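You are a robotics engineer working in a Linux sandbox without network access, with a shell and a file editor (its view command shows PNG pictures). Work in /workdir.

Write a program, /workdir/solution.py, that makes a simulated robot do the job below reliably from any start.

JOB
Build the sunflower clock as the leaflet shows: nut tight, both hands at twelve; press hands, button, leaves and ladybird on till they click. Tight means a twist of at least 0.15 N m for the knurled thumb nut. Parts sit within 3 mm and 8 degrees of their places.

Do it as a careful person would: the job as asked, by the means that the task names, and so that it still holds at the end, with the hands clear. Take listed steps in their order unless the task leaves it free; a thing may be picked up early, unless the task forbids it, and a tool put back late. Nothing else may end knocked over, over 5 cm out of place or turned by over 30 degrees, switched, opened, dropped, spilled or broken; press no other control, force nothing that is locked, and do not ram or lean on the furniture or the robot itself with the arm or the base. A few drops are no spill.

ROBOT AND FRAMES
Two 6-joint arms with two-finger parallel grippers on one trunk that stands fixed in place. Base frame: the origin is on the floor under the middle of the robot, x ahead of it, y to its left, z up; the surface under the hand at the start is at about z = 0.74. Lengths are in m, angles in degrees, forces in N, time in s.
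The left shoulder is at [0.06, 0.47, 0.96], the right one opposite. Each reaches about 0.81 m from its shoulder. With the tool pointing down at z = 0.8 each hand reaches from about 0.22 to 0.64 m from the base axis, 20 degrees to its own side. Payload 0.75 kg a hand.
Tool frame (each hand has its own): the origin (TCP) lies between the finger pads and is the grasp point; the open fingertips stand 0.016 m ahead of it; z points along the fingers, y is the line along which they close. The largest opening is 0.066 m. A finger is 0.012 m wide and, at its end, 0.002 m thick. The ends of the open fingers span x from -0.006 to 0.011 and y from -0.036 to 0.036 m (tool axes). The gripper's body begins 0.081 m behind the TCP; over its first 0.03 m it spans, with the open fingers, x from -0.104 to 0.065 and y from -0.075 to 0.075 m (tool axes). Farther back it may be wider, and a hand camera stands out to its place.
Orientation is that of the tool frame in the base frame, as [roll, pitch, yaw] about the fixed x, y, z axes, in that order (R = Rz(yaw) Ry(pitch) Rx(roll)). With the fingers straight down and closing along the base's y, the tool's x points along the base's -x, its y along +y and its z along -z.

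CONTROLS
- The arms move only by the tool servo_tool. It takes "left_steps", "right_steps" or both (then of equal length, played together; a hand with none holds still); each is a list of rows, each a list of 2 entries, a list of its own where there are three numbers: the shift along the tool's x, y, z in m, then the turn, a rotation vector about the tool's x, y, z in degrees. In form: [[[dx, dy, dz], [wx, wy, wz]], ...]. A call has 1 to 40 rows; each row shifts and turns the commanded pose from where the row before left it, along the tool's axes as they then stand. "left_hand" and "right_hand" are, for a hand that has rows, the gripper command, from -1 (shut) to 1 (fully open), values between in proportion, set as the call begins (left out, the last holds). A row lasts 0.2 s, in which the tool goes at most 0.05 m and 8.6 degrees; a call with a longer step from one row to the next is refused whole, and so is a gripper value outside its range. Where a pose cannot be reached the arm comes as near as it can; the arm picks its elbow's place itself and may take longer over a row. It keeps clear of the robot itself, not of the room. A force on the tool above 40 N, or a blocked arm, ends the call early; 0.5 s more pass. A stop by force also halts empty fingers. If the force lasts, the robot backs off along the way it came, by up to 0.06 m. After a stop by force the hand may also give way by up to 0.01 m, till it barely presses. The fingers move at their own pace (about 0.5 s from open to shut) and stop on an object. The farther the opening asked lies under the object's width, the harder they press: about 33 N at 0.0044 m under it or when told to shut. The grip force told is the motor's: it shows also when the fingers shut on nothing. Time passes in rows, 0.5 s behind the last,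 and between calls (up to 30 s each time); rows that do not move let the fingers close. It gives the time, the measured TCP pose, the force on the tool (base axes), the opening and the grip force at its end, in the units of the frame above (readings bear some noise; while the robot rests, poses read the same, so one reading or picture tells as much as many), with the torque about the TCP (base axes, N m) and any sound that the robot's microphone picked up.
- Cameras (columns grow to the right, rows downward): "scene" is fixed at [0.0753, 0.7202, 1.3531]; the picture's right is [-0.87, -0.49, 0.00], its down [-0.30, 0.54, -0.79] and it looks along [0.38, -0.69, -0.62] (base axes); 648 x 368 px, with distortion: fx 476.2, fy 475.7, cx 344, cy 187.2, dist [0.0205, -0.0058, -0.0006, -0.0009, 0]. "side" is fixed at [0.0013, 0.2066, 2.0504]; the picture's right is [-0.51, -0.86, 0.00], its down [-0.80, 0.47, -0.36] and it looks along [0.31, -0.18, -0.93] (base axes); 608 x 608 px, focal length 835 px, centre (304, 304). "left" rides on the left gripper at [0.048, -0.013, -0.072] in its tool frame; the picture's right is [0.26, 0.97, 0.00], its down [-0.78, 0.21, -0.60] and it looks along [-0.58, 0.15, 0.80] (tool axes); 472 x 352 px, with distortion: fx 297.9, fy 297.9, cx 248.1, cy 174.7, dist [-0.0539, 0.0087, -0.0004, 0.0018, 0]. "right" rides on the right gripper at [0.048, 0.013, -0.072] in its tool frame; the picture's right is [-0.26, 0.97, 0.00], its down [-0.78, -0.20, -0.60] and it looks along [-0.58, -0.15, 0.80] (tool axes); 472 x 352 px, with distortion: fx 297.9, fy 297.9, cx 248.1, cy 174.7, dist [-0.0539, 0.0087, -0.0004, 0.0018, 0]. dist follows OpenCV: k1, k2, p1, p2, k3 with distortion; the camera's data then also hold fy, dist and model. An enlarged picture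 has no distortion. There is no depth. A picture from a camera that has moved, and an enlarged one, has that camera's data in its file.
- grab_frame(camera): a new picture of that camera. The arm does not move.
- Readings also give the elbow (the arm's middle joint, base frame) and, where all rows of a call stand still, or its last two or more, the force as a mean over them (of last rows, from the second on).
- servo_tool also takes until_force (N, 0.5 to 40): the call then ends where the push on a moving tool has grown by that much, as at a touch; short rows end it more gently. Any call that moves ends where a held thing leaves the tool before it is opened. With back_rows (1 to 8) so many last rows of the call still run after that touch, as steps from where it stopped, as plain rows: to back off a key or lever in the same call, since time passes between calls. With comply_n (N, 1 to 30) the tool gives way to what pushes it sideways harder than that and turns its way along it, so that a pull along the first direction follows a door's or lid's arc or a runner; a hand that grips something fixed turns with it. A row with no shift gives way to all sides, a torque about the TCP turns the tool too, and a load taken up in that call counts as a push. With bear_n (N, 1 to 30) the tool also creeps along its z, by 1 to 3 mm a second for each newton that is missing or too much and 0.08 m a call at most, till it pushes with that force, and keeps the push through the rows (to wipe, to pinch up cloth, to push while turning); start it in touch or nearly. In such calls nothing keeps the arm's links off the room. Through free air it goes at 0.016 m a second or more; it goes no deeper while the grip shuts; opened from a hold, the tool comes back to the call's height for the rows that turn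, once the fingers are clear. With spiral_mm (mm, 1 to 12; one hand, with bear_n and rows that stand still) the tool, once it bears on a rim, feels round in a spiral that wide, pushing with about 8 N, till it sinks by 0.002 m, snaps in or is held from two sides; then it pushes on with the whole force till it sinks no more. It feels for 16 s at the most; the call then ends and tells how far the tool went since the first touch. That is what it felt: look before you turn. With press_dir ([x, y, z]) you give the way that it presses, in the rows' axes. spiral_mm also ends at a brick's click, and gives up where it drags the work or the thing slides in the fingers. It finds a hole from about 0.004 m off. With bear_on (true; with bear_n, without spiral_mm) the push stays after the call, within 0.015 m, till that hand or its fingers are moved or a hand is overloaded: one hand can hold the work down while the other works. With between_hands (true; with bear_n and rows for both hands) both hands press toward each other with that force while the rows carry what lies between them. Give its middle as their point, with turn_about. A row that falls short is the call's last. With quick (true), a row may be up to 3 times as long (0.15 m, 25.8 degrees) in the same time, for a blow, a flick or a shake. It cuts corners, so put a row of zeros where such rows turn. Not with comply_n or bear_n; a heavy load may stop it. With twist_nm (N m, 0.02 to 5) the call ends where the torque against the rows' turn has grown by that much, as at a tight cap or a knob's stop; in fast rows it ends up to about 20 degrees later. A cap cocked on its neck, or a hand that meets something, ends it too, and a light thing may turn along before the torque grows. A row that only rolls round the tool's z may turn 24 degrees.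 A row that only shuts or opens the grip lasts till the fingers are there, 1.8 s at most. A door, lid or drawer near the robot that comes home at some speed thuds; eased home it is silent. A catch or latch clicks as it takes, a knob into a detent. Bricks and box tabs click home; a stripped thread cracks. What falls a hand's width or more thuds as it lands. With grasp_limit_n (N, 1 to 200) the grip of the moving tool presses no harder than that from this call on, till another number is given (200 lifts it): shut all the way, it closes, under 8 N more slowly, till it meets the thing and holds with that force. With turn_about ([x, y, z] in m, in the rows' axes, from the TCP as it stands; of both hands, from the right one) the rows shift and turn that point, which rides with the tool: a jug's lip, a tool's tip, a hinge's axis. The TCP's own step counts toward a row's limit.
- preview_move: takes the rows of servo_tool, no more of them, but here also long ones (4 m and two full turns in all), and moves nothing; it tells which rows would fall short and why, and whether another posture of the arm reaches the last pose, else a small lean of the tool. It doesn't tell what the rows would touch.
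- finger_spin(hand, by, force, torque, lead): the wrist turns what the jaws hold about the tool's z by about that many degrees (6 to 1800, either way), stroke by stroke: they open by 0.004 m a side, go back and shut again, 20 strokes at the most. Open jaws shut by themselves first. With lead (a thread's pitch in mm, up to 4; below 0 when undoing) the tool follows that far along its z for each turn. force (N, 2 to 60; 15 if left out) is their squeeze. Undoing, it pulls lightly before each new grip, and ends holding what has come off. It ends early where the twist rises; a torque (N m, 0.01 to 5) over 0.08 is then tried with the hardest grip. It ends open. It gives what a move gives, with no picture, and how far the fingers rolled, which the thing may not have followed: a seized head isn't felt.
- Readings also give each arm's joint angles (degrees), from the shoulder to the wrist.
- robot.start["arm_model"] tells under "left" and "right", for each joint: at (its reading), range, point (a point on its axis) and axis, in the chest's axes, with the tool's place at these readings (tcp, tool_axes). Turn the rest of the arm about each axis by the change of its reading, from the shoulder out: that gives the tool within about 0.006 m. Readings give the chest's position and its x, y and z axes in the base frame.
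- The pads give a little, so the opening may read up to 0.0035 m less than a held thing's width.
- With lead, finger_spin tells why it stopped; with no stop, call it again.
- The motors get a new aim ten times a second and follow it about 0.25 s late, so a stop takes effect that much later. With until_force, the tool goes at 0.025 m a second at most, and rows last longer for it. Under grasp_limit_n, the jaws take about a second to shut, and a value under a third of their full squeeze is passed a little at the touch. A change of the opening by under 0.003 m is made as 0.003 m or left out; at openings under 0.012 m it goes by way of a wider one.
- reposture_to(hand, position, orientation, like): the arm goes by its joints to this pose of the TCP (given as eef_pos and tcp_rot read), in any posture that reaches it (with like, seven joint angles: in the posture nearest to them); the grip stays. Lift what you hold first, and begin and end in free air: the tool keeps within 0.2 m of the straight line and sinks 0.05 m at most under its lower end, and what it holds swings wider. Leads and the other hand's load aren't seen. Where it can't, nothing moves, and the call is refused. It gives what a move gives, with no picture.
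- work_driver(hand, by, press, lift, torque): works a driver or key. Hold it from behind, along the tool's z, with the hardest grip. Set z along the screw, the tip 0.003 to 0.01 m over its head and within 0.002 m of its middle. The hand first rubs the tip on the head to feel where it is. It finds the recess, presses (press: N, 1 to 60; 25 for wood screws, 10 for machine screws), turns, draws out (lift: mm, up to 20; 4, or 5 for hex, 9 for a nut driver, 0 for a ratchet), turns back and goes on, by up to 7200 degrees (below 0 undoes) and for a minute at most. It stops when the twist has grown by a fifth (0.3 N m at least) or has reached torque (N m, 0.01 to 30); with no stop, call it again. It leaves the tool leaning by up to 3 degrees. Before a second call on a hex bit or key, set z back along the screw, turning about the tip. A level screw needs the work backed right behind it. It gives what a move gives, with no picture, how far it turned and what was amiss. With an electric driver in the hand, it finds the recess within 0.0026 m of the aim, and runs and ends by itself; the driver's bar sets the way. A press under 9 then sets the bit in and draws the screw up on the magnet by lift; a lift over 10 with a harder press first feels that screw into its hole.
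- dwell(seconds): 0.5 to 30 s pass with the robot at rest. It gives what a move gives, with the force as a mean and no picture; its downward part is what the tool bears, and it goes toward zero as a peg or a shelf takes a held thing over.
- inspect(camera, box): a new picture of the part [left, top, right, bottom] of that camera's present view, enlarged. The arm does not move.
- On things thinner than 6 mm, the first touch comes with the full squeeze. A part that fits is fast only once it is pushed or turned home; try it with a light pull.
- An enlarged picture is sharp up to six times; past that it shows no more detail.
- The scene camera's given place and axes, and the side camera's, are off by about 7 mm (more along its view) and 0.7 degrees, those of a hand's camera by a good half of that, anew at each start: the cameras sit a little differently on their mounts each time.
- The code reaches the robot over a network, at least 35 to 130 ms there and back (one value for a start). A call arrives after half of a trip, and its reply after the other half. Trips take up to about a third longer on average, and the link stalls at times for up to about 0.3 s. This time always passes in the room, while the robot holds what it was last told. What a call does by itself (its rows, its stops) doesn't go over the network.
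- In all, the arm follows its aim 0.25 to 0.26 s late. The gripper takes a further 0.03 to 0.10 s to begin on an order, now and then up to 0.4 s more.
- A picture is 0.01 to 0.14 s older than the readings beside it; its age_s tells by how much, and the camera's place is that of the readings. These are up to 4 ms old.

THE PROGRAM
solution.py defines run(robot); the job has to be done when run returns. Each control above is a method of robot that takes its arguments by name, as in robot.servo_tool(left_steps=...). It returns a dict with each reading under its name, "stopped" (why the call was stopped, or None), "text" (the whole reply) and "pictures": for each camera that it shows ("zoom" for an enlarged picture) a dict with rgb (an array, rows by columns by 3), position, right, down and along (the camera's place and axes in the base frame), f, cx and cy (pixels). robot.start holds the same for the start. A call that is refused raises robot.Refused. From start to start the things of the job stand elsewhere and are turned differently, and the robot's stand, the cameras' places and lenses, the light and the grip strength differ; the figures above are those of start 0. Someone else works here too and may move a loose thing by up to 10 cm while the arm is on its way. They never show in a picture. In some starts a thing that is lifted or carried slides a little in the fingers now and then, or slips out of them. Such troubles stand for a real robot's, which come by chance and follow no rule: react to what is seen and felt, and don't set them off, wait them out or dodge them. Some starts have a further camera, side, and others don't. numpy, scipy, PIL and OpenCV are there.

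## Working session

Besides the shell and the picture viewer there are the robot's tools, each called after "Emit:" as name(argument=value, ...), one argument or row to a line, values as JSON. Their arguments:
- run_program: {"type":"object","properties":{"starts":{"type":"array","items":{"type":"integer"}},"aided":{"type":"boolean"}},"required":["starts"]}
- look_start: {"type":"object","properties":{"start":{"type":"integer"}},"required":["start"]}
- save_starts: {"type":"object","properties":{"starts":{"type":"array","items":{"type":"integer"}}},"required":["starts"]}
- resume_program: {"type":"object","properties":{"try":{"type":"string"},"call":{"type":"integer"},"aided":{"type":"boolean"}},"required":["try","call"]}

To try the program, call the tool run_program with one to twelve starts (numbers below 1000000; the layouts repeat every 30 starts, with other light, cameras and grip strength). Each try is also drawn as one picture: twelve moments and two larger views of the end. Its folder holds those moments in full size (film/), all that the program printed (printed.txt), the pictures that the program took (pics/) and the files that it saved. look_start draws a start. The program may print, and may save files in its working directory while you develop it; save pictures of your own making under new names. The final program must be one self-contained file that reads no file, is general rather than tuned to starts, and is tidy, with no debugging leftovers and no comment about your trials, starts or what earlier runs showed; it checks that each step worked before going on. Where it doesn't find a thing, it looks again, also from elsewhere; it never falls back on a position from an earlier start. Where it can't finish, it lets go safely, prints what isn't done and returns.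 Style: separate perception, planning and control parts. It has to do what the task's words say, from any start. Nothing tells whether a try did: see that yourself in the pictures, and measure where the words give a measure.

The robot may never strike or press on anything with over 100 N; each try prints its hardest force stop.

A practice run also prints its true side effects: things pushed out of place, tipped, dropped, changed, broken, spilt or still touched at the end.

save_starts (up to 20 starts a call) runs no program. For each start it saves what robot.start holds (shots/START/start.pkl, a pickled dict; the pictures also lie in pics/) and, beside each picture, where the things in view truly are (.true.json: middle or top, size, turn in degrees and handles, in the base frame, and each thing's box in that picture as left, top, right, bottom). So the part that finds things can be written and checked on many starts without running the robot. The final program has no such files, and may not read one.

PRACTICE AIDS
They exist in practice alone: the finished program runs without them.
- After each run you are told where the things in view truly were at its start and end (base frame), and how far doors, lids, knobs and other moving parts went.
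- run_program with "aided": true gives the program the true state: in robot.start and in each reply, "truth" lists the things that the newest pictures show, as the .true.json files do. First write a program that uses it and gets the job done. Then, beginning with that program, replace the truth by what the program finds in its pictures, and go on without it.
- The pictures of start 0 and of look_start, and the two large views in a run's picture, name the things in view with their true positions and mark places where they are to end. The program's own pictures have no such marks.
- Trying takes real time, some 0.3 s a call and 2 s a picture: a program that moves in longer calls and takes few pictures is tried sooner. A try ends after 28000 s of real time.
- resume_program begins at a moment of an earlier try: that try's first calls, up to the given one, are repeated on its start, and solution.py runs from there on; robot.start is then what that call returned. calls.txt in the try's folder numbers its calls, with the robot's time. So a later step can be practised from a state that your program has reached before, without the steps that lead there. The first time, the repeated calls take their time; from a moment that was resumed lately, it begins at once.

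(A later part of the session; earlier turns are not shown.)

```bash
cd /workdir; cat src/25_scene.py
```

```text
# =============================================================================
# Perception: what is where
# =============================================================================

class Part(Body):
    """A part of the kit. Its frame rides on nothing while it lies loose, else on a hand or on the stalk."""
    NOWHERE = pose_of((0, 0, -1))

    def __init__(self, kind):
        super().__init__(kind.solids, Frame(self.NOWHERE))
        self.kind = kind
        self.certainty = 0.0
        self.clicked = False

    @property
    def pose(self):
        return self.frame.world()

    @property
    def loose(self):
        return self.frame.parent is None

    def forget(self):
        self.frame.local, self.frame.parent, self.certainty = self.NOWHERE, None, 0.0

    def lay_flat(self):
        self.frame.local, self.frame.parent = flat_pose(*self.pose[:2, 3], TABLE_Z, yaw_of(self.pose)), None


@dataclass
class Sighting:
    """Where a hand saw a part that lay on the table."""
    arm: object
    joints: np.ndarray
    part: Part
    relative: np.ndarray    # the part's pose in the tool's frame
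    certainty: float

    def pose(self, bias):
        return self.arm.kinematics.pose(self.joints + bias) @ self.relative

    def place(self):
        """The pose on the table that lies on the line of sight."""
        pose = self.pose(self.arm.bias)
        eye = apply(pose @ inverse(self.relative), self.arm.camera.local[:3, 3])
        point = eye + (pose[:3, 3] - eye) * (TABLE_Z - eye[2]) / (pose[2, 3] - eye[2])
        return flat_pose(*point[:2], TABLE_Z, yaw_of(pose))


def joint_biases(arms, sightings):
    """How far each joint's reading is off, so that all sightings of a part have it flat on the table, at one place."""
    parts = list(dict.fromkeys(sighting.part for sighting in sightings))
    noise = np.r_[1.5, 1.5, 1, 0.5, 0.5, 0.3] * np.repeat([MM, DEG], 3)

    def residuals(values):
        biases, places = dict(zip(arms, values[:12].reshape(2, 6))), dict(zip(parts, values[12:].reshape(-1, 3)))
        misses = []
        for sighting in sightings:
            pose, (x, y, yaw) = sighting.pose(biases[sighting.arm]), places[sighting.part]
            misses.append(np.r_[pose[:3, 3] - (x, y, TABLE_Z), pose[:2, 2], wrap(yaw_of(pose) - yaw, 30 * DEG)] / noise)
        return np.r_[np.ravel(misses), values[:12] / np.radians(np.tile([2, 1, 2, 3, 3, 4], 2))]

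    values = np.r_[arms[0].bias, arms[1].bias, np.ravel([(*p.pose[:2, 3], yaw_of(p.pose)) for p in parts])]
    for loss in ('soft_l1', 'cauchy'):
        values = least_squares(residuals, values, loss=loss, f_scale=1.5, x_scale=0.01, max_nfev=15).x
    return values[:12].reshape(2, 6)


def surroundings(parts, margin):
    hull = np.vstack([part.world_hull() for part in parts])
    return np.vstack([hull + margin * heading(angle) for angle in np.arange(4) * np.pi / 2])


FIXED = 1e-3


def lying(shift, turn_by):
    """The slack of a thing that lies flat."""
    return [shift, shift, FIXED, FIXED, FIXED, turn_by]


def floating(shift, turn_by):
    return [shift] * 3 + [turn_by] * 3


class Scene:
    """The parts and the other things on the table, as the hands' cameras show them."""

    def __init__(self, arms):
        self.arms = arms
        self.parts = {kind: Part(kind) for kind in KIT}
        self.stalk = self.parts[STALK]
        self.table_colours = {}
        self.sightings = []
        self.strangers = np.zeros((0, 2))

    def known(self):
        return [part for part in self.parts.values() if part.certainty]

    def hiders(self):
        return [*self.known(), *(body for arm in self.arms for body in arm.bodies)]

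    def riding(self, frame):
        return [part for part in self.parts.values() if part.frame.parent is frame]

    def group(self, part):
        """The part and what is on it."""
        return [part, *self.riding(part.frame)]

    def colour_view(self, arm, view):
        if arm not in self.table_colours:
            self.table_colours[arm] = table_colour(view)
        return ColourView(view, self.table_colours[arm])

    def calibrate(self, arm, slack):
        """Finds how the camera sits on the hand from where it sees the fingers."""
        fingers = list(arm.fingers.values())
        view = arm.picture()
        fit = Fit([view], [fingers], self.hiders(), {arm.camera: floating(slack, 0.1 * slack)})
        if slack > 1:
            fit.catch(0.012, 0).refine((20, 12, 8))
        return fit.refine((5, 3, 2)).keep(0.75)

    # -- finding things -----------------------------------------------------------------------------------------------

    def spot(self, arm):
        """Looks for the loose parts in what the hand's camera shows now, and keeps the likeliest place of each."""
        colours = self.colour_view(arm, arm.picture())
        for part in sorted(self.parts.values(), key=lambda part: -part.radius):
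            look = CLOCK if len(self.group(part)) > 1 else part.kind
            for pose in colours.candidates(look)[:3] if part.loose else ():
                again = part.radius > 0.05 and norm(pose[:3, 3] - part.pose[:3, 3]) < 0.05
                if (again or part.certainty < 0.85) and not self.taken(pose[:3, 3], part):
                    self.examine(arm, part, pose, look.colours)
        return colours

    def adjust(self):
        """Learns the joints' biases from the sightings of the large parts, and places all parts anew."""
        sure = [sighting for sighting in self.sightings if sighting.part.radius > 0.05 and sighting.certainty > 0.7
                and norm(sighting.place()[:3, 3] - sighting.part.pose[:3, 3]) < 0.05]
        for arm, bias in zip(self.arms, joint_biases(self.arms, sure) if sure else ()):
            arm.reset(bias)
        for sighting in sorted(self.sightings, key=lambda sighting: sighting.certainty):
            sighting.part.frame.local = sighting.place()

    def taken(self, point, asker):
        """Whether a surely known part covers that point of the table."""
        return any(norm(apply(part.pose, part.kind.skin)[:, :2] - point[:2]).min() < 6 * MM for part in self.known()
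                   if part.certainty > 0.75 and part is not self.stalk and part not in self.group(asker))

    def examine(self, arm, part, pose, colours):
        """Takes the part to lie near that pose, if an enlarged picture bears that out better than its last place."""
        before, group = {part.frame: part.frame.local}, self.group(part)
        part.frame.local = pose
        view = arm.picture(surroundings(group, 0.015))
        before[arm.tool] = arm.pose
        hiders = [*{*self.hiders(), *group}]
        slack = {part.frame: lying(10, 10), arm.tool: [1, 1, 2, 2, 2, FIXED] if part.radius > 0.05 else floating(0.3, 0.2)}
        Fit([view], [group], hiders, slack).catch(0.012 * min(len(group), 2)).refine((14, 10, 6, 4))
        trials, found = [], part.pose
        for other in (np.eye(4), *part.kind.lookalikes):
            part.frame.local = found @ other
            fit = Fit([view], [group], hiders, {part.frame: lying(3, 3)}).refine((6, 3))
            trials.append((fit.agreement(group), part.pose))
        part.frame.local = max(trials, key=lambda trial: trial[0])[1]
        fit = Fit([view], [group], hiders, slack).refine((4, 2))
        shown = fit.support(group, view)[1] / max(sum(len(Outline(view, body, group).points) for body in group), 1)
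        colour = self.colour_view(arm, view).share(part, colours, hiders)
        certainty = fit.agreement(group) * min(1, 0.3 + shown) * min(1, 0.4 + colour)
        if certainty > 0.5:
            self.sightings.append(Sighting(arm, arm.joints, part, inverse(arm.pose) @ part.pose, certainty))
        if certainty > max(part.certainty, 0.5):
            part.certainty = certainty
        else:
            fit.place(before)

    def map_strangers(self, views):
        """Notes where coloured things stand that are no part of the kit."""
        vivid, bare = np.zeros(MAP_SHAPE, bool), np.zeros(MAP_SHAPE, bool)
        for colours in views:
            mask = 1 - colours.mask(PLAIN)
            _, blobs = cv2.connectedComponents(mask)
            pixels = colours.view.project(np.vstack([apply(p.pose, p.kind.skin) for p in self.known()]))
            columns, rows = np.round(pixels[colours.view.inside(pixels)]).astype(int).T
            mask[np.isin(blobs, blobs[rows, columns])] = 0
            vivid |= cv2.morphologyEx(colours.from_above(mask, 0), cv2.MORPH_OPEN, disc_mask(5 * MM)) > 0
            bare |= cv2.erode(colours.from_above(colours.mask(['table']), 0), disc_mask(8 * MM)) > 0
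        self.strangers = MAP_CORNER + np.argwhere((vivid & ~bare)[::3, ::3])[:, ::-1] * 3 * CELL

    # -- measuring things that are about where they are expected ------------------------------------------------------

    def sight(self, arm, part, doubt):
        """Measures a resting part, which may be that far off, and the hand's pose with it."""
        group, far = self.group(part), doubt / (10 * MM)
        view = arm.picture(surroundings(group, doubt + 5 * MM))
        slack = {part.frame: lying(doubt / MM, 3), arm.tool: [1, 1, 1 + 3 * far, 0.5 + far, 0.5 + far, 0.3]}
        return Fit([view], [group], self.hiders(), slack).solve(doubt, 8 * DEG).keep()

    def sight_held(self, arm, part, doubt):
        """Measures how a part sits in the hand."""
        group = self.group(part)
        view = arm.picture(surroundings(group, doubt + 3 * MM))
        slack = {part.frame: floating(doubt / MM, 1.5 * doubt / MM)}
        return Fit([view], [group], self.hiders(), slack).solve(doubt, 8 * DEG).keep()

    def sight_clock(self, arm, doubt):
        """Measures where a hand that has come from afar is, from the whole clock."""
        clock = self.group(self.stalk)
        view = arm.picture(surroundings(clock, doubt))
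        slack = {arm.tool: floating(doubt / MM / 3, 1), self.stalk.frame: lying(1, 1)}
        return Fit([view], [clock], self.hiders(), slack).solve(doubt).keep(0.45)

    def watch(self, builder, observer, part, slack):
        """Measures a part against the clock, from the hand that handles it and from the side.

        Returns the hands whose pictures bear the result out.
        """
        if self.stalk.loose:
            self.stalk.lay_flat()
        clock = self.group(self.stalk)
        post = self.stalk.pose @ part.kind.seat_pose()
        around = apply(post, np.c_[circle(0.032, 8), np.zeros(8)])
        near = [point + offset for point in (post[:3, 3], part.pose[:3, 3]) for offset in (-0.015 * UP, 0.02 * UP)]
        views = {builder: builder.picture(np.vstack([around, around - 0.02 * UP, surroundings([part], 3 * MM)])),
                 observer: observer.picture(np.vstack([around, near]))}
        slacks = {built.frame: floating(0.1, 0.1) for built in clock[1:]}
        slacks.update({self.stalk.frame: [1, 1, FIXED, 0.2, 0.2, 0.5], part.frame: slack,
                       builder.tool: floating(1, 0.5), observer.tool: floating(0.5, 0.1)})
        groups = [[part], [built for built in clock if built is not part]]
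        for arms in ((builder, observer), (builder,), (observer,)):
            if Fit([views[arm] for arm in arms], groups, self.hiders(), slacks).solve(5 * MM).keep(0.45):
                return arms
        return ()
```

```bash
cd /workdir; cat src/30_kin.py src/35_plan.py
```

```text
# =============================================================================
# Planning: the arm's kinematics
# =============================================================================

class Kinematics:
    """One arm's six joints, from the model that the robot gives."""
    WEIGHTS = np.repeat([1.0, 0.15], 3)
    LEAST_BEND = 18 * DEG

    def __init__(self, model, chest):
        real = self.real = [k for k, axis in enumerate(model['axis']) if any(axis)]
        self.zero = np.radians(model['at'])[real]
        self.limits = np.radians(model['range'])[real].T
        self.points = apply(chest, np.array(model['point'])[real])
        self.axes = unit(np.array(model['axis'])[real]) @ chest[:3, :3].T
        self.tool = chest @ pose_of(model['tcp'], nearest_rotation(np.array(model['tool_axes']).T))
        self.shoulder, elbow, wrist = self.points[[1, 2, 4]]
        links = np.array([elbow - self.shoulder, wrist - elbow, self.tool[:3, 3] - wrist])
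        self.lengths = norm(links)
        self.bearing = bearing_of(wrist - self.shoulder)
        self.slopes = np.arctan2(links[:, 2], links @ heading(self.bearing))
        self.limits[0, 2] = self.zero[2] + self.slopes[1] - self.slopes[0] + self.LEAST_BEND

    def forward(self, joints):
        """The tool's pose and its Jacobian in base axes."""
        pose, points, axes = np.eye(4), [], []
        for point, axis, angle in zip(self.points, self.axes, joints - self.zero):
            points.append(apply(pose, point))
            axes.append(pose[:3, :3] @ axis)
            rotation = turn(axis * angle)
            pose = pose @ pose_of(point - rotation @ point, rotation)
        pose, axes = pose @ self.tool, np.array(axes)
        return pose, np.vstack([np.cross(axes, pose[:3, 3] - points).T, axes.T])

    def pose(self, joints):
        return self.forward(joints)[0]

    def correction(self, joints, target, damping=1e-4, movable=True):
        """A step of the joints toward the target that stays small where the wrist is stretched, and the error."""
        pose, jacobian = self.forward(joints)
        error = self.WEIGHTS * np.r_[target[:3, 3] - pose[:3, 3], turn_vector(target[:3, :3] @ pose[:3, :3].T)]
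        jacobian = self.WEIGHTS[:, None] * jacobian * movable
        return np.linalg.solve(jacobian.T @ jacobian + damping * np.eye(6), jacobian.T @ error), norm(error)

    def solve(self, target, joints, limits=(-np.inf, np.inf)):
        """The joints near the given ones, and within the limits, that come closest to the target."""
        joints = np.clip(joints, *limits)
        for _ in range(15):
            step, miss = self.correction(joints, target)
            if miss < 0.02 * MM:
                break
            blocked = np.where(step > 0, joints >= limits[1], joints <= limits[0])
            if blocked.any():
                step, _ = self.correction(joints, target, movable=~blocked)
            joints = np.clip(joints + step * min(1, 0.5 / max(np.abs(step).max(), 1e-9)), *limits)
        return joints

    def rough_posture(self, target):
        """The joints, with the elbow up and the forearm unrolled, that put the wrist where the target needs it."""
        away = target[:3, 3] - self.lengths[2] * target[:3, 2] - self.shoulder
        bearing, rise = bearing_of(away), np.arctan2(away[2], np.hypot(*away[:2]))
        bend = np.arccos(min(norm(away) / self.lengths[:2].sum(), 1))
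        slopes = [rise + bend, rise - bend, np.arctan2(target[2, 2], target[:3, 2] @ heading(bearing))]
        joints = self.zero.copy()
        joints[0] += np.sign(self.axes[0, 2]) * wrap(bearing - self.bearing)
        joints[[1, 2, 4]] -= np.diff(np.r_[0, slopes - self.slopes])
        roll = yaw_of(target @ HANGING) - yaw_of(self.tool @ HANGING) - bearing + self.bearing
        joints[3], joints[5] = 0, wrap(joints[5] + np.sign(self.axes[5, 2]) * roll)
        return joints

    def leeway(self, joints):
        """How far the joints stay from their limits, as an angle at the shoulder."""
        return (np.minimum(joints - self.limits[0], self.limits[1] - joints) * [1, 1, 0.5, 1, 1, 0.5]).min()


# =============================================================================
# Planning: grips, places and ways
# =============================================================================

@dataclass
class Move:
    """One arm takes a part and sets it down at the goal, a pose on the table or on the stalk."""
    cost: float
    arm: object
    pinch: Pinch
    hold: np.ndarray        # the tool's pose in the part's frame
    goal: np.ndarray = None


def hold_of(pinch, tilt):
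    """The tool's pose in the part's frame; a tilt leans the camera's side down, which lengthens the reach."""
    over = flat_pose(*np.array([pinch.x, pinch.y, pinch.z]) * MM, pinch.bearing * DEG)
    lean = pose_of(np.sin(tilt * DEG) * np.array([-4, 0, 5]) * MM, turn((0, tilt * DEG, 0)))
    return over @ lean @ HANGING @ pose_of(-FINGERTIPS)


def opening_for(pinch):
    return (pinch.width + (11 if pinch.width > 45 else 18)) * MM


def footprint(kind, pose):
    return apply(pose, kind.rim)


def bulk(pose):
    """Points spread over the body and the wrist of a hand at that pose."""
    body = itertools.product(np.linspace(-104, 66, 6), np.linspace(-75, 75, 5), (-81, -130))
    return apply(pose, np.array([*body, *box_corners((-40, 40), (-40, 40), (-40, -170, -210))]) * MM)


def clock_footprint(pose, waiting=LADYBIRD):
    """The table that the clock covers by the time that the waiting part is built in."""
    spread = [kind for kind in (RING, LEAVES) if kind is RING or STEPS.index(kind) < STEPS.index(waiting)]
    return np.vstack([footprint(STALK, pose)] + [footprint(kind, pose @ kind.seat_pose()) for kind in spread])


def room_map(point_sets):
    """For each cell of the table, how far it is from the nearest of the points."""
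    free = np.ones(MAP_SHAPE, np.uint8)
    for points in point_sets:
        free[cells_of(points)] = 0
    return cv2.distanceTransform(free, cv2.DIST_L2, 5) * CELL


def shortfall(value, wanted, step):
    return (np.maximum(wanted - value, 0) / step) ** 2


def cheapest(moves):
    return min((move for move in moves if np.isfinite(move.cost)), key=lambda move: move.cost, default=None)


class Planner:
    """Chooses where the clock is built, which hand takes a part and how, and where parts wait.

    It only uses the table within the outline of where the kit lay at first, and takes a leaning card to stand
    right behind that.
    """
    FINGERS = {side: (finger_shape(side), finger_root(side)) for side in (-1, 1)}
    EASY_REACH = 0.54
    STRANGER_HEIGHTS = (0.02, 0.04, 0.06)
    CLOCK_MARGIN = 16 * MM
    DECK_FRONT, DECK_TOP = 0.165, 0.88

    def __init__(self, scene):
        self.scene, self.arms = scene, scene.arms
        points = np.vstack([footprint(part.kind, part.pose)[:, :2] for part in scene.known()])
        self.area = ConvexHull(points).equations
        ys = np.arange(-0.45, 0.6, 0.015)
        far = self.area[self.area[:, 0] > 0.7]
        xs = (-(np.outer(ys, far[:, 1]) + far[:, 2]) / far[:, 0]).min(1).clip(0.55, points[:, 0].max()) + 0.025
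        self.card = np.vstack([np.c_[xs + 0.5 * h, ys, np.full(len(ys), TABLE_Z + h)] for h in np.arange(0, 0.27, 0.02)])
        self.stem_side = 1 if scene.parts[LEAVES].pose[1, 3] >= 0 else -1
        self.site = scene.stalk.pose

    # -- what a pose costs ------------------------------------------------------------------------------------------

    def obstacles(self, without=None):
        strangers = self.scene.strangers
        columns = [np.c_[strangers, np.full(len(strangers), TABLE_Z + h)] for h in self.STRANGER_HEIGHTS]
        left_out = self.scene.group(without) if without else []
        parts = [footprint(part.kind, part.pose) for part in self.scene.known() if part not in left_out]
        return np.vstack([self.card, *columns, *parts])

    def clearance(self, pose, opening, obstacles):
        """How far the hand at that pose stays from the obstacles, and its body from the table and the robot's deck."""
        points = apply(inverse(pose), obstacles[norm(obstacles - pose[:3, 3]) < 0.2])
        gaps = [apply(pose, block.corners)[:, 2] - TABLE_Z + 5 * MM for block in (PALM, CAMERA_HOUSING)]
        gaps += [block.distance(points) for block in (PALM, CAMERA_HOUSING)]
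        corners = np.vstack([apply(pose, PALM.corners), pose[:3, 3] - [0.045, 0, 0]])
        gaps.append(np.maximum(corners[:, 0] - self.DECK_FRONT, corners[:, 2] - self.DECK_TOP))
        for side, blocks in self.FINGERS.items():
            gaps += [block.distance(points - [0, side * opening / 2, 0]) for block in blocks]
        return np.concatenate(gaps).min()

    @staticmethod
    def strain(arm, pose):
        """Grows as the arm nears the end of its reach or has to roll its forearm."""
        joints = arm.kinematics.rough_posture(pose) - arm.offsets * [0, 1, 1, 0, 0, 0]
        leeway = arm.kinematics.leeway(joints)
        sideways = abs(pose[:3, 2] @ heading(bearing_of(pose[:3, 3] - arm.kinematics.shoulder) + np.pi / 2))
        roll = np.arctan2(sideways, abs(np.sin(joints[4])) + 0.1)
        if leeway < -1 * DEG or roll > 55 * DEG:
            return np.inf
        return shortfall(leeway, 15 * DEG, 6 * DEG) + shortfall(leeway, 5 * DEG, 2 * DEG) + (roll / (40 * DEG)) ** 2

    def cost(self, arm, pose, opening, obstacles):
        strain = self.strain(arm, pose)
        if np.isinf(strain):
            return strain
        clearance = self.clearance(pose, opening, obstacles)
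        return strain + shortfall(clearance, 14 * MM, 8 * MM) + shortfall(clearance, 3 * MM, 2 * MM)

    def grips(self, part, tilts):
        """The ways to take the part, the best first."""
        obstacles, moves = self.obstacles(part), []
        for arm, pinch, tilt in itertools.product(self.arms, part.kind.pinches, tilts):
            hold = hold_of(pinch, tilt)
            cost = self.cost(arm, part.pose @ hold, opening_for(pinch), obstacles) + (tilt / 25) ** 2 + pinch.cost
            if np.isfinite(cost):
                moves.append(Move(cost, arm, pinch, hold))
        return sorted(moves, key=lambda move: move.cost)

    def transfer(self, part, goals, tilts):
        """The best way to bring the part to one of the goals with a single grip."""
        obstacles, grips, moves = self.obstacles(part), self.grips(part, tilts), []
        for arm in self.arms:
            for grip in [grip for grip in grips if grip.arm is arm][:1 if part.kind.period == 0 else None]:
                moves += [replace(grip, goal=goal, cost=grip.cost + self.cost(
                    arm, goal @ grip.hold, grip.pinch.width * MM + 6 * MM, obstacles)) for goal in goals]
        return cheapest(moves)

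    def mounting(self, part):
        """The best way to take the part and put it on the stalk."""
        seat = self.scene.stalk.pose @ part.kind.seat_pose()
        goals = [seat @ flat_pose(0, 0, 0, angle * DEG) for angle in range(0, 360, part.kind.period or 15)]
        return self.transfer(part, goals, (0, 12, 22) if part.kind in (RING, DIAL) else (0,))

    # -- places on the table ----------------------------------------------------------------------------------------

    def overhang(self, points):
        return (points[..., :2] @ self.area[:, :2].T + self.area[:, 2]).max((-1, -2))

    def waiting(self):
        return [part for part in self.scene.known() if part.loose and part is not self.scene.stalk]

    @staticmethod
    def gap(part, points):
        return look_up(room_map([points]), footprint(part.kind, part.pose)).min()

    def awkwardness(self, pose):
        """Small where both hands reach straight down on the shaft, and the hand on the leaves' side along the stem."""
        reach = max(norm((pose[:3, 3] - arm.kinematics.shoulder)[:2]) for arm in self.arms)
        stem = self.stem_side * wrap(yaw_of(pose) - np.pi / 2)
        stem_end = apply(pose, (0, STEM_END.y * MM, 0))
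        return (shortfall(-reach, -0.53, 0.02) + (wrap(stem - 103 * DEG) / (7 * DEG)) ** 2
                + shortfall(stem_end[0], 0.28, 0.01))

    def stalk_is_handy(self):
        return self.awkwardness(self.scene.stalk.pose) < 5

    def choose_site(self):
        """Where the stalk is to lie: handy, and with few parts in the way."""
        rooms = {part: room_map([footprint(part.kind, part.pose)]) for part in self.waiting()}
        strangers = room_map([self.scene.strangers])

        def cost(pose):
            moved = sum(1 + (part.radius / 0.05) ** 2 for part, room in rooms.items()
                        if look_up(room, clock_footprint(pose, part.kind)).min() < self.CLOCK_MARGIN)
            return (self.awkwardness(pose) + moved + shortfall(-self.overhang(footprint(STALK, pose)), -5 * MM, 7 * MM)
                    + shortfall(look_up(strangers, clock_footprint(pose)).min(), 0.03, 5 * MM))

        sites = [flat_pose(x, y, TABLE_Z, self.stem_side * stem * DEG + np.pi / 2) for x in np.arange(0.28, 0.395, 0.01)
                 for y in np.arange(-0.05, 0.055, 0.01) for stem in (98, 103, 108)]
        self.site = min((site for site in sites if self.awkwardness(site) < 1.5), key=cost)

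    def builders(self, kind):
        """The arms that reach the part's place on the clock."""
        seat = (self.site @ kind.seat_pose())[:3, 3] if kind.seat else self.site[:3, 3]
        reaches = {arm: norm((seat - arm.kinematics.shoulder)[:2]) for arm in self.arms}
        return [arm for arm in self.arms if reaches[arm] < max(min(reaches.values()), 0.57) + MM]

    def parking(self, part, reserved=(), may_displace=False):
        """The best way to set the part down at a free place, from which it can be built in or is nearer to that."""
        kind, others = part.kind, [other for other in self.scene.known() if other not in self.scene.group(part)]
        small = [other for other in others if may_displace and other.radius < 0.04 and other.loose]
        kept = [footprint(other.kind, other.pose) for other in others if other not in small]
        room = room_map([*kept, self.scene.strangers, *reserved])
        if kind is not STALK:
            room = np.minimum(room, room_map([clock_footprint(self.site, kind)]) - self.CLOCK_MARGIN + 5 * MM)
        small_rooms = [room_map([footprint(other.kind, other.pose)]) for other in small]
        places = np.array([(x, y, TABLE_Z) for x in np.arange(0.2, 0.65, 0.012) for y in np.arange(-0.35, 0.5, 0.012)])
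        places = places[self.overhang(places[:, None]) < 0]
        outline = kind.rim[::max(1, len(kind.rim) // 150)]
        pinches = np.array([(pinch.x, pinch.y, 0) for pinch in kind.pinches]) * MM
        wanted = 0.012 if part.radius > 0.05 else 0.028
        grips, obstacles, moves = self.grips(part, (0, 15, 25, 33, 40, 46, 52)), self.obstacles(part), []
        for arm in self.arms:
            shoulder = arm.kinematics.shoulder
            for grip in [grip for grip in grips if grip.arm is arm][:5]:
                for spin in (0,) if kind.period == 0 else (0, -25, 25):
                    yaws = (yaw_of(part.pose) + spin * DEG + np.arctan2(*(places - shoulder).T[1::-1])
                            - bearing_of(part.pose[:3, 3] - shoulder))
                    turns = Rotation.from_rotvec(np.outer(yaws, UP)).as_matrix()
                    points, fingertips, wrists = (places[:, None] + np.einsum('nij,kj->nki', turns, local) for local in (
                        outline, pinches, [grip.hold[:3, 3] - arm.kinematics.lengths[2] * grip.hold[:3, 2]]))
                    reach = np.min([norm((fingertips - builder.kinematics.shoulder)[..., :2]).min(1)
                                    for builder in self.builders(kind)], axis=0)
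                    gap = look_up(room, points).min(1)
                    costs = (np.maximum(reach - self.EASY_REACH, 0) / 0.01 + shortfall(gap, wanted, 8 * MM)
                             + np.where(gap < 6 * MM, np.inf, 0) + shortfall(-self.overhang(points), 0, 6 * MM)
                             + sum(2.0 * (look_up(other, points).min(1) < wanted) for other in small_rooms)
                             + norm(places - part.pose[:3, 3]) / 0.1)
                    stretch = norm(wrists[:, 0] - shoulder)
                    ranks = costs + shortfall(-stretch, -0.55, 0.015) + shortfall(stretch, 0.3, 0.03)
                    for best in np.argsort(ranks)[:4]:
                        goal = pose_of(places[best], turns[best])
                        cost = self.cost(arm, goal @ grip.hold, opening_for(grip.pinch), obstacles)
                        moves.append(replace(grip, goal=goal, cost=grip.cost + costs[best] + cost))
        return cheapest(moves)

    # -- ways -------------------------------------------------------------------------------------------------------

    def way(self, arm, goal, load=None):
        """Joint angles that go up, across and down to the goal, as low as is clear of everything."""
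        obstacles = np.vstack([self.obstacles(load), *(bulk(other.pose) for other in self.arms if other is not arm)])
        carried = load and Block(apply(load.frame.local, load.hull) / MM)
        low_points = np.vstack([FINGERTIPS[None]] + ([carried.corners] if load else []))

        def raised(pose, height):
            return shifted(pose, UP * max(0, TABLE_Z + height - apply(pose, low_points)[:, 2].min()))

        def clearance(joints):
            pose = arm.true_pose(joints)
            gap = self.clearance(pose, arm.gap, obstacles)
            return min(gap, carried.distance(apply(inverse(pose), obstacles)).min()) if load else gap

        options = []
        for height, timing in itertools.product((0.045, 0.075, 0.135) if load else (0.135,), (1, 0.35, 3)):
            rise, above = arm.line(raised(arm.pose, height)), raised(goal, height)
            first, last = rise[-1], arm.joints_for(above)
            across = []
            for share in np.linspace(0, 1, int(np.abs((last - first) / [1, 1, 2, 3, 3, 3]).max() / (4 * DEG)) + 2)[1:]:
                joints = first + (last - first) * np.r_[[share] * 5, share ** timing]
                pose = arm.true_pose(joints)
                level = (1 - share) * arm.true_pose(first)[2, 3] + share * above[2, 3]
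                across.append(arm.joints_for(shifted(pose, UP * (level - pose[2, 3])), joints))
            gap = min(clearance(joints) for joints in across)
            options.append((min(gap, 15 * MM), -len(options), rise + across + arm.line(goal, across[-1])))
            if gap >= 15 * MM:
                break
        return max(options)[2]

    def lookout(self, arm, target, busy):
        """A pose from which the camera sees the target from the side, clear of the other hand at its busy poses."""
        obstacles = np.vstack([self.obstacles(), *map(bulk, busy)])
        hiders = [body for body in self.scene.hiders() if body not in arm.bodies]
        probes = target + np.c_[circle(0.012, 8), np.zeros(8)]
        options = []
        for swing, distance, dip in itertools.product(range(-45, 46, 15), (0.29, 0.32, 0.35), (20, 28)):
            toward = heading(bearing_of(arm.kinematics.shoulder - target) + swing * DEG)
            rotation = turn(UP * bearing_of(toward)) @ turn((0, 20 * DEG, 0)) @ HANGING[:3, :3]
            camera = target + distance * (np.cos(dip * DEG) * toward + np.sin(dip * DEG) * UP)
            pose = pose_of(camera - rotation @ (arm.camera.local[:3, 3] * [1, 0, 1]), rotation)
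            cramped = shortfall(self.clearance(pose, FULL_OPENING, obstacles), 30 * MM, 10 * MM)
            options.append(Move(self.strain(arm, pose) + cramped + 3 * hidden(probes, camera, hiders).mean()
                                + (swing / 45) ** 2 + (distance - 0.29) / 0.05 + (dip - 20) / 8, arm, None, None, pose))
        return cheapest(options).goal

    @staticmethod
    def viewpoint(arm, x, y, z, tilt=-10 * DEG):
        """A pose that faces ahead, with y counted toward the arm's own side."""
        return pose_of((x, y * np.sign(arm.kinematics.shoulder[1]), z), turn(UP * np.pi) @ turn((0, tilt, 0)) @ HANGING[:3, :3])
```

```bash
cd /workdir; cat src/40_arm.py
```

```text
# =============================================================================
# Control: one arm with its hand and camera
# =============================================================================

def camera_pose(picture):
    return pose_of(picture['position'], nearest_rotation(np.c_[picture['right'], picture['down'], picture['along']]))


class Arm:
    """Moves one hand to true poses.

    The readings are off from the truth, and the joints stay behind their command. The first error is learned from
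    the fits that move the frame `tool`, the second from the moves themselves, for each joint and direction.
    """
    PLAY = np.radians([0.11, 0.9, 0.33, 0.25, 0.25, 0.25])
    SAG = np.radians([0, 1.25, 0.25, 0, 0, 0])
    SPARE = np.radians([[1], [-1]])
    ROW_SHIFT, ROW_TURN, ROWS = 0.04, 7.5 * DEG, 40
    STILL = [[0, 0, 0], [0, 0, 0]]

    def __init__(self, robot, side):
        start = robot.start
        self.robot, self.side = robot, side
        chest = pose_of(start['chest position'], nearest_rotation(np.array(start['chest axes']).T))
        self.kinematics = Kinematics(start['arm_model'][side], chest)
        lens = start['pictures'][side]
        self.focal, self.centre = lens['f'], np.array([lens['cx'], lens['cy']])
        self.picture_size = np.array(lens['rgb'].shape[1::-1])
        self.joints = self.kinematics.zero
        self.bias, self.offsets, self.remainder = np.zeros(6), np.zeros(6), np.eye(4)
        self.tool = Frame(self.kinematics.tool)
        self.told_camera = inverse(self.read_pose(start)) @ camera_pose(lens)
        self.camera = Frame(self.told_camera, self.tool)
        self.fingers = {s: Body([finger_shape(s), finger_root(s)], Frame(np.eye(4), self.tool)) for s in (-1, 1)}
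        self.bodies = [Body([PALM], self.tool), *self.fingers.values()]
        self.clicks = 0
        self.note(start)
        self.lead, self.slack = -self.SAG, self.PLAY
        self.command = self.joints + self.lead

    # -- readings ---------------------------------------------------------------------------------------------------

    def read_pose(self, reply):
        angles = reply[f'{self.side}_tcp_rot']
        return pose_of(reply[f'{self.side}_eef_pos'], Rotation.from_euler('xyz', angles, degrees=True).as_matrix())

    def note(self, reply):
        self.reply = reply
        self.clicks += any('snap' in line or 'click' in line for line in reply['text'].splitlines() if 'heard' in line)
        self.gap = reply[f'{self.side}_finger_gap']
        for side, finger in self.fingers.items():
            finger.frame.local = flat_pose(0, side * self.gap / 2)
        self.note_pose(self.read_pose(reply), np.radians(reply[f'{self.side}_joint angles'])[self.kinematics.real])

    def note_pose(self, read_pose, near):
        self.learn()
        self.joints = self.kinematics.solve(read_pose, near)
        self.tool.local = self.true_pose(self.joints)

    def learn(self):
        """Takes what the fits have changed in the tool's pose into the joints' offsets."""
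        step, _ = self.kinematics.correction(self.joints + self.offsets, self.tool.local, damping=2e-3)
        self.offsets = self.offsets + step
        self.remainder = inverse(self.kinematics.pose(self.joints + self.offsets)) @ self.tool.local

    def reset(self, bias):
        """Forgets what was learned beyond the joints' bias, which held only near the present posture."""
        self.bias, self.offsets, self.remainder = bias, bias, np.eye(4)
        self.tool.local = self.true_pose(self.joints)

    def true_pose(self, joints):
        return self.kinematics.pose(joints + self.offsets) @ self.remainder

    def joints_for(self, pose, near=None):
        """The joint readings at which the tool truly has that pose, or comes nearest to it."""
        self.learn()
        pose = pose @ inverse(self.remainder)
        near = self.kinematics.rough_posture(pose) if near is None else near + self.offsets
        return self.kinematics.solve(pose, near, self.kinematics.limits + self.offsets + self.SPARE) - self.offsets

    @property
    def pose(self):
        return self.tool.local

    def picture(self, points=None):
        """A picture that is enlarged to the given points."""
        full = self.picture_size
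        corner, size = np.zeros(2), full
        if points is not None:
            local = apply(inverse(self.camera.world()), points)
            pixels = self.centre + self.focal * local[:, :2] / np.maximum(local[:, 2:], 0.01)
            low, high = np.clip([pixels.min(0), pixels.max(0)], 0, full)
            size = full * np.clip(((high - low) / full).max(), 1 / 6, 1)
            corner = np.clip((low + high - size) / 2, 0, full - size)
        box = [int(round(value)) for value in (*corner, *(corner + size))]
        picture = self.robot.inspect(camera=self.side, box=box)['pictures']['zoom']
        self.note_pose(camera_pose(picture) @ inverse(self.told_camera), self.joints)
        return View(picture, self.camera)

    # -- moves ------------------------------------------------------------------------------------------------------

    def rows(self, commands, pace=1.0):
        """The rows that take the command through these joint angles."""
        rows, pose = [], self.kinematics.pose(self.command)
        for command in commands:
            step = step_between(pose, self.kinematics.pose(command))
            count = max(norm(step[:3]) / self.ROW_SHIFT, norm(step[3:]) / self.ROW_TURN,
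                        np.abs(command - self.command).max() / self.ROW_TURN) / pace
            for joints in np.linspace(self.command, command, int(count) + 2)[1:]:
                step = step_between(pose, self.kinematics.pose(joints))
                rows.append([step[:3].tolist(), np.degrees(step[3:]).tolist()])
                pose = nudge(pose, step)
            self.command = command
        return rows

    def play(self, rows, **options):
        """Plays the rows; returns whether they all ran as given."""
        for first in range(0, len(rows), self.ROWS):
            self.note(self.robot.servo_tool(**{f'{self.side}_steps': rows[first:first + self.ROWS]}, **options))
            if self.reply['stopped']:
                self.command = self.joints
                return False
            if 'out of reach' in self.reply['text']:
                self.command = self.joints + self.lead
                return False
        return True

    def follow(self, path, pace=1.0, free=True, **options):
        """Goes through these joint angles.

        A joint that is to move is commanded ahead by its slack; one that is not rests in the middle of it. In free
        air, what the joints fall short by is made up for next time.
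        """
        commands, before, ways = [], self.joints, np.zeros(6)
        for joints in path:
            moving = np.abs(joints - before) > 0.04 * DEG
            ways, before = np.where(moving, np.sign(joints - before), ways), np.where(moving, joints, before)
            commands.append(joints + self.lead + ways * self.slack)
        ran = self.play(self.rows(commands, pace), **options)
        if ran and free:
            short = np.clip(path[-1] - self.joints, -DEG, DEG) * np.abs(ways)
            self.lead = self.lead + 0.4 * short
            self.slack = np.clip(self.slack + 0.12 * short * ways, 0.6 * self.PLAY, 1.5 * self.PLAY)
        return ran

    def levers(self, point):
        """How a point that rides on the tool moves with each joint."""
        pose, jacobian = self.kinematics.forward(self.joints + self.offsets)
        return jacobian[:3] + np.cross(jacobian[3:].T, point - pose[:3, 3]).T

    def dip_way(self, point):
        """How the point moves for each metre that the shoulder alone lowers it."""
        lever = self.levers(point)[:, 1]
        return -lever / lever[2]

    def dip(self, point, depth, free=True):
        """Lowers the point by the shoulder alone, which leaves out the scatter of the other joints."""
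        self.follow([self.joints - np.eye(6)[1] * depth / self.levers(point)[2, 1]], 0.06, free)

    def trim(self, point, shift, tolerance):
        """Shifts the point sideways by the two wrist joints, whose steps are the finest."""
        local, goal = apply(inverse(self.pose), point), point + shift
        for _ in range(5):
            point = apply(self.pose, local)
            levers = self.levers(point)[:2, 3:5]
            if norm((goal - point)[:2]) < tolerance:
                break
            step = np.linalg.solve(levers, (goal - point)[:2])
            step *= np.abs(step) * norm(levers.T) > 0.5 * tolerance
            self.follow([self.joints + np.r_[0, 0, 0, step, 0]])

    def line(self, pose, start=None):
        """The joint angles along the straight way to the pose."""
        self.learn()
        path = [self.joints if start is None else start]
        origin = self.true_pose(path[0])
        step = step_between(origin, pose)
        for share in np.linspace(0, 1, int(norm(step[:3]) / 0.03) + 2)[1:]:
            path.append(self.joints_for(nudge(origin, step * share), path[-1]))
        return path[1:]

    def glide(self, pose, pace=1.0, free=True, **options):
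        return self.follow(self.line(pose), pace, free, **options)

    def roll_to(self, angle, pace=1.0, **options):
        """Turns the hand about its own axis, to that reading of the last joint."""
        return self.play(self.rows([np.r_[self.command[:5], angle]], pace), **options)

    def press(self, force):
        """Presses straight down with that force, and lets up again."""
        lower = self.joints_for(shifted(self.pose, -MM * UP), self.joints)
        way = unit(step_between(self.kinematics.pose(self.joints), self.kinematics.pose(lower))[:3])
        self.play([self.STILL] * 15, bear_n=force, press_dir=way.tolist())
        self.command = self.joints + self.lead

    def set_gap(self, gap):
        self.play([self.STILL] * 2, **{f'{self.side}_hand': float(np.clip(2 * gap / FULL_OPENING - 1, -1, 1))})

    def grip(self, force=200):
        self.play([self.STILL] * 2, **{f'{self.side}_hand': -1.0}, grasp_limit_n=force)
```

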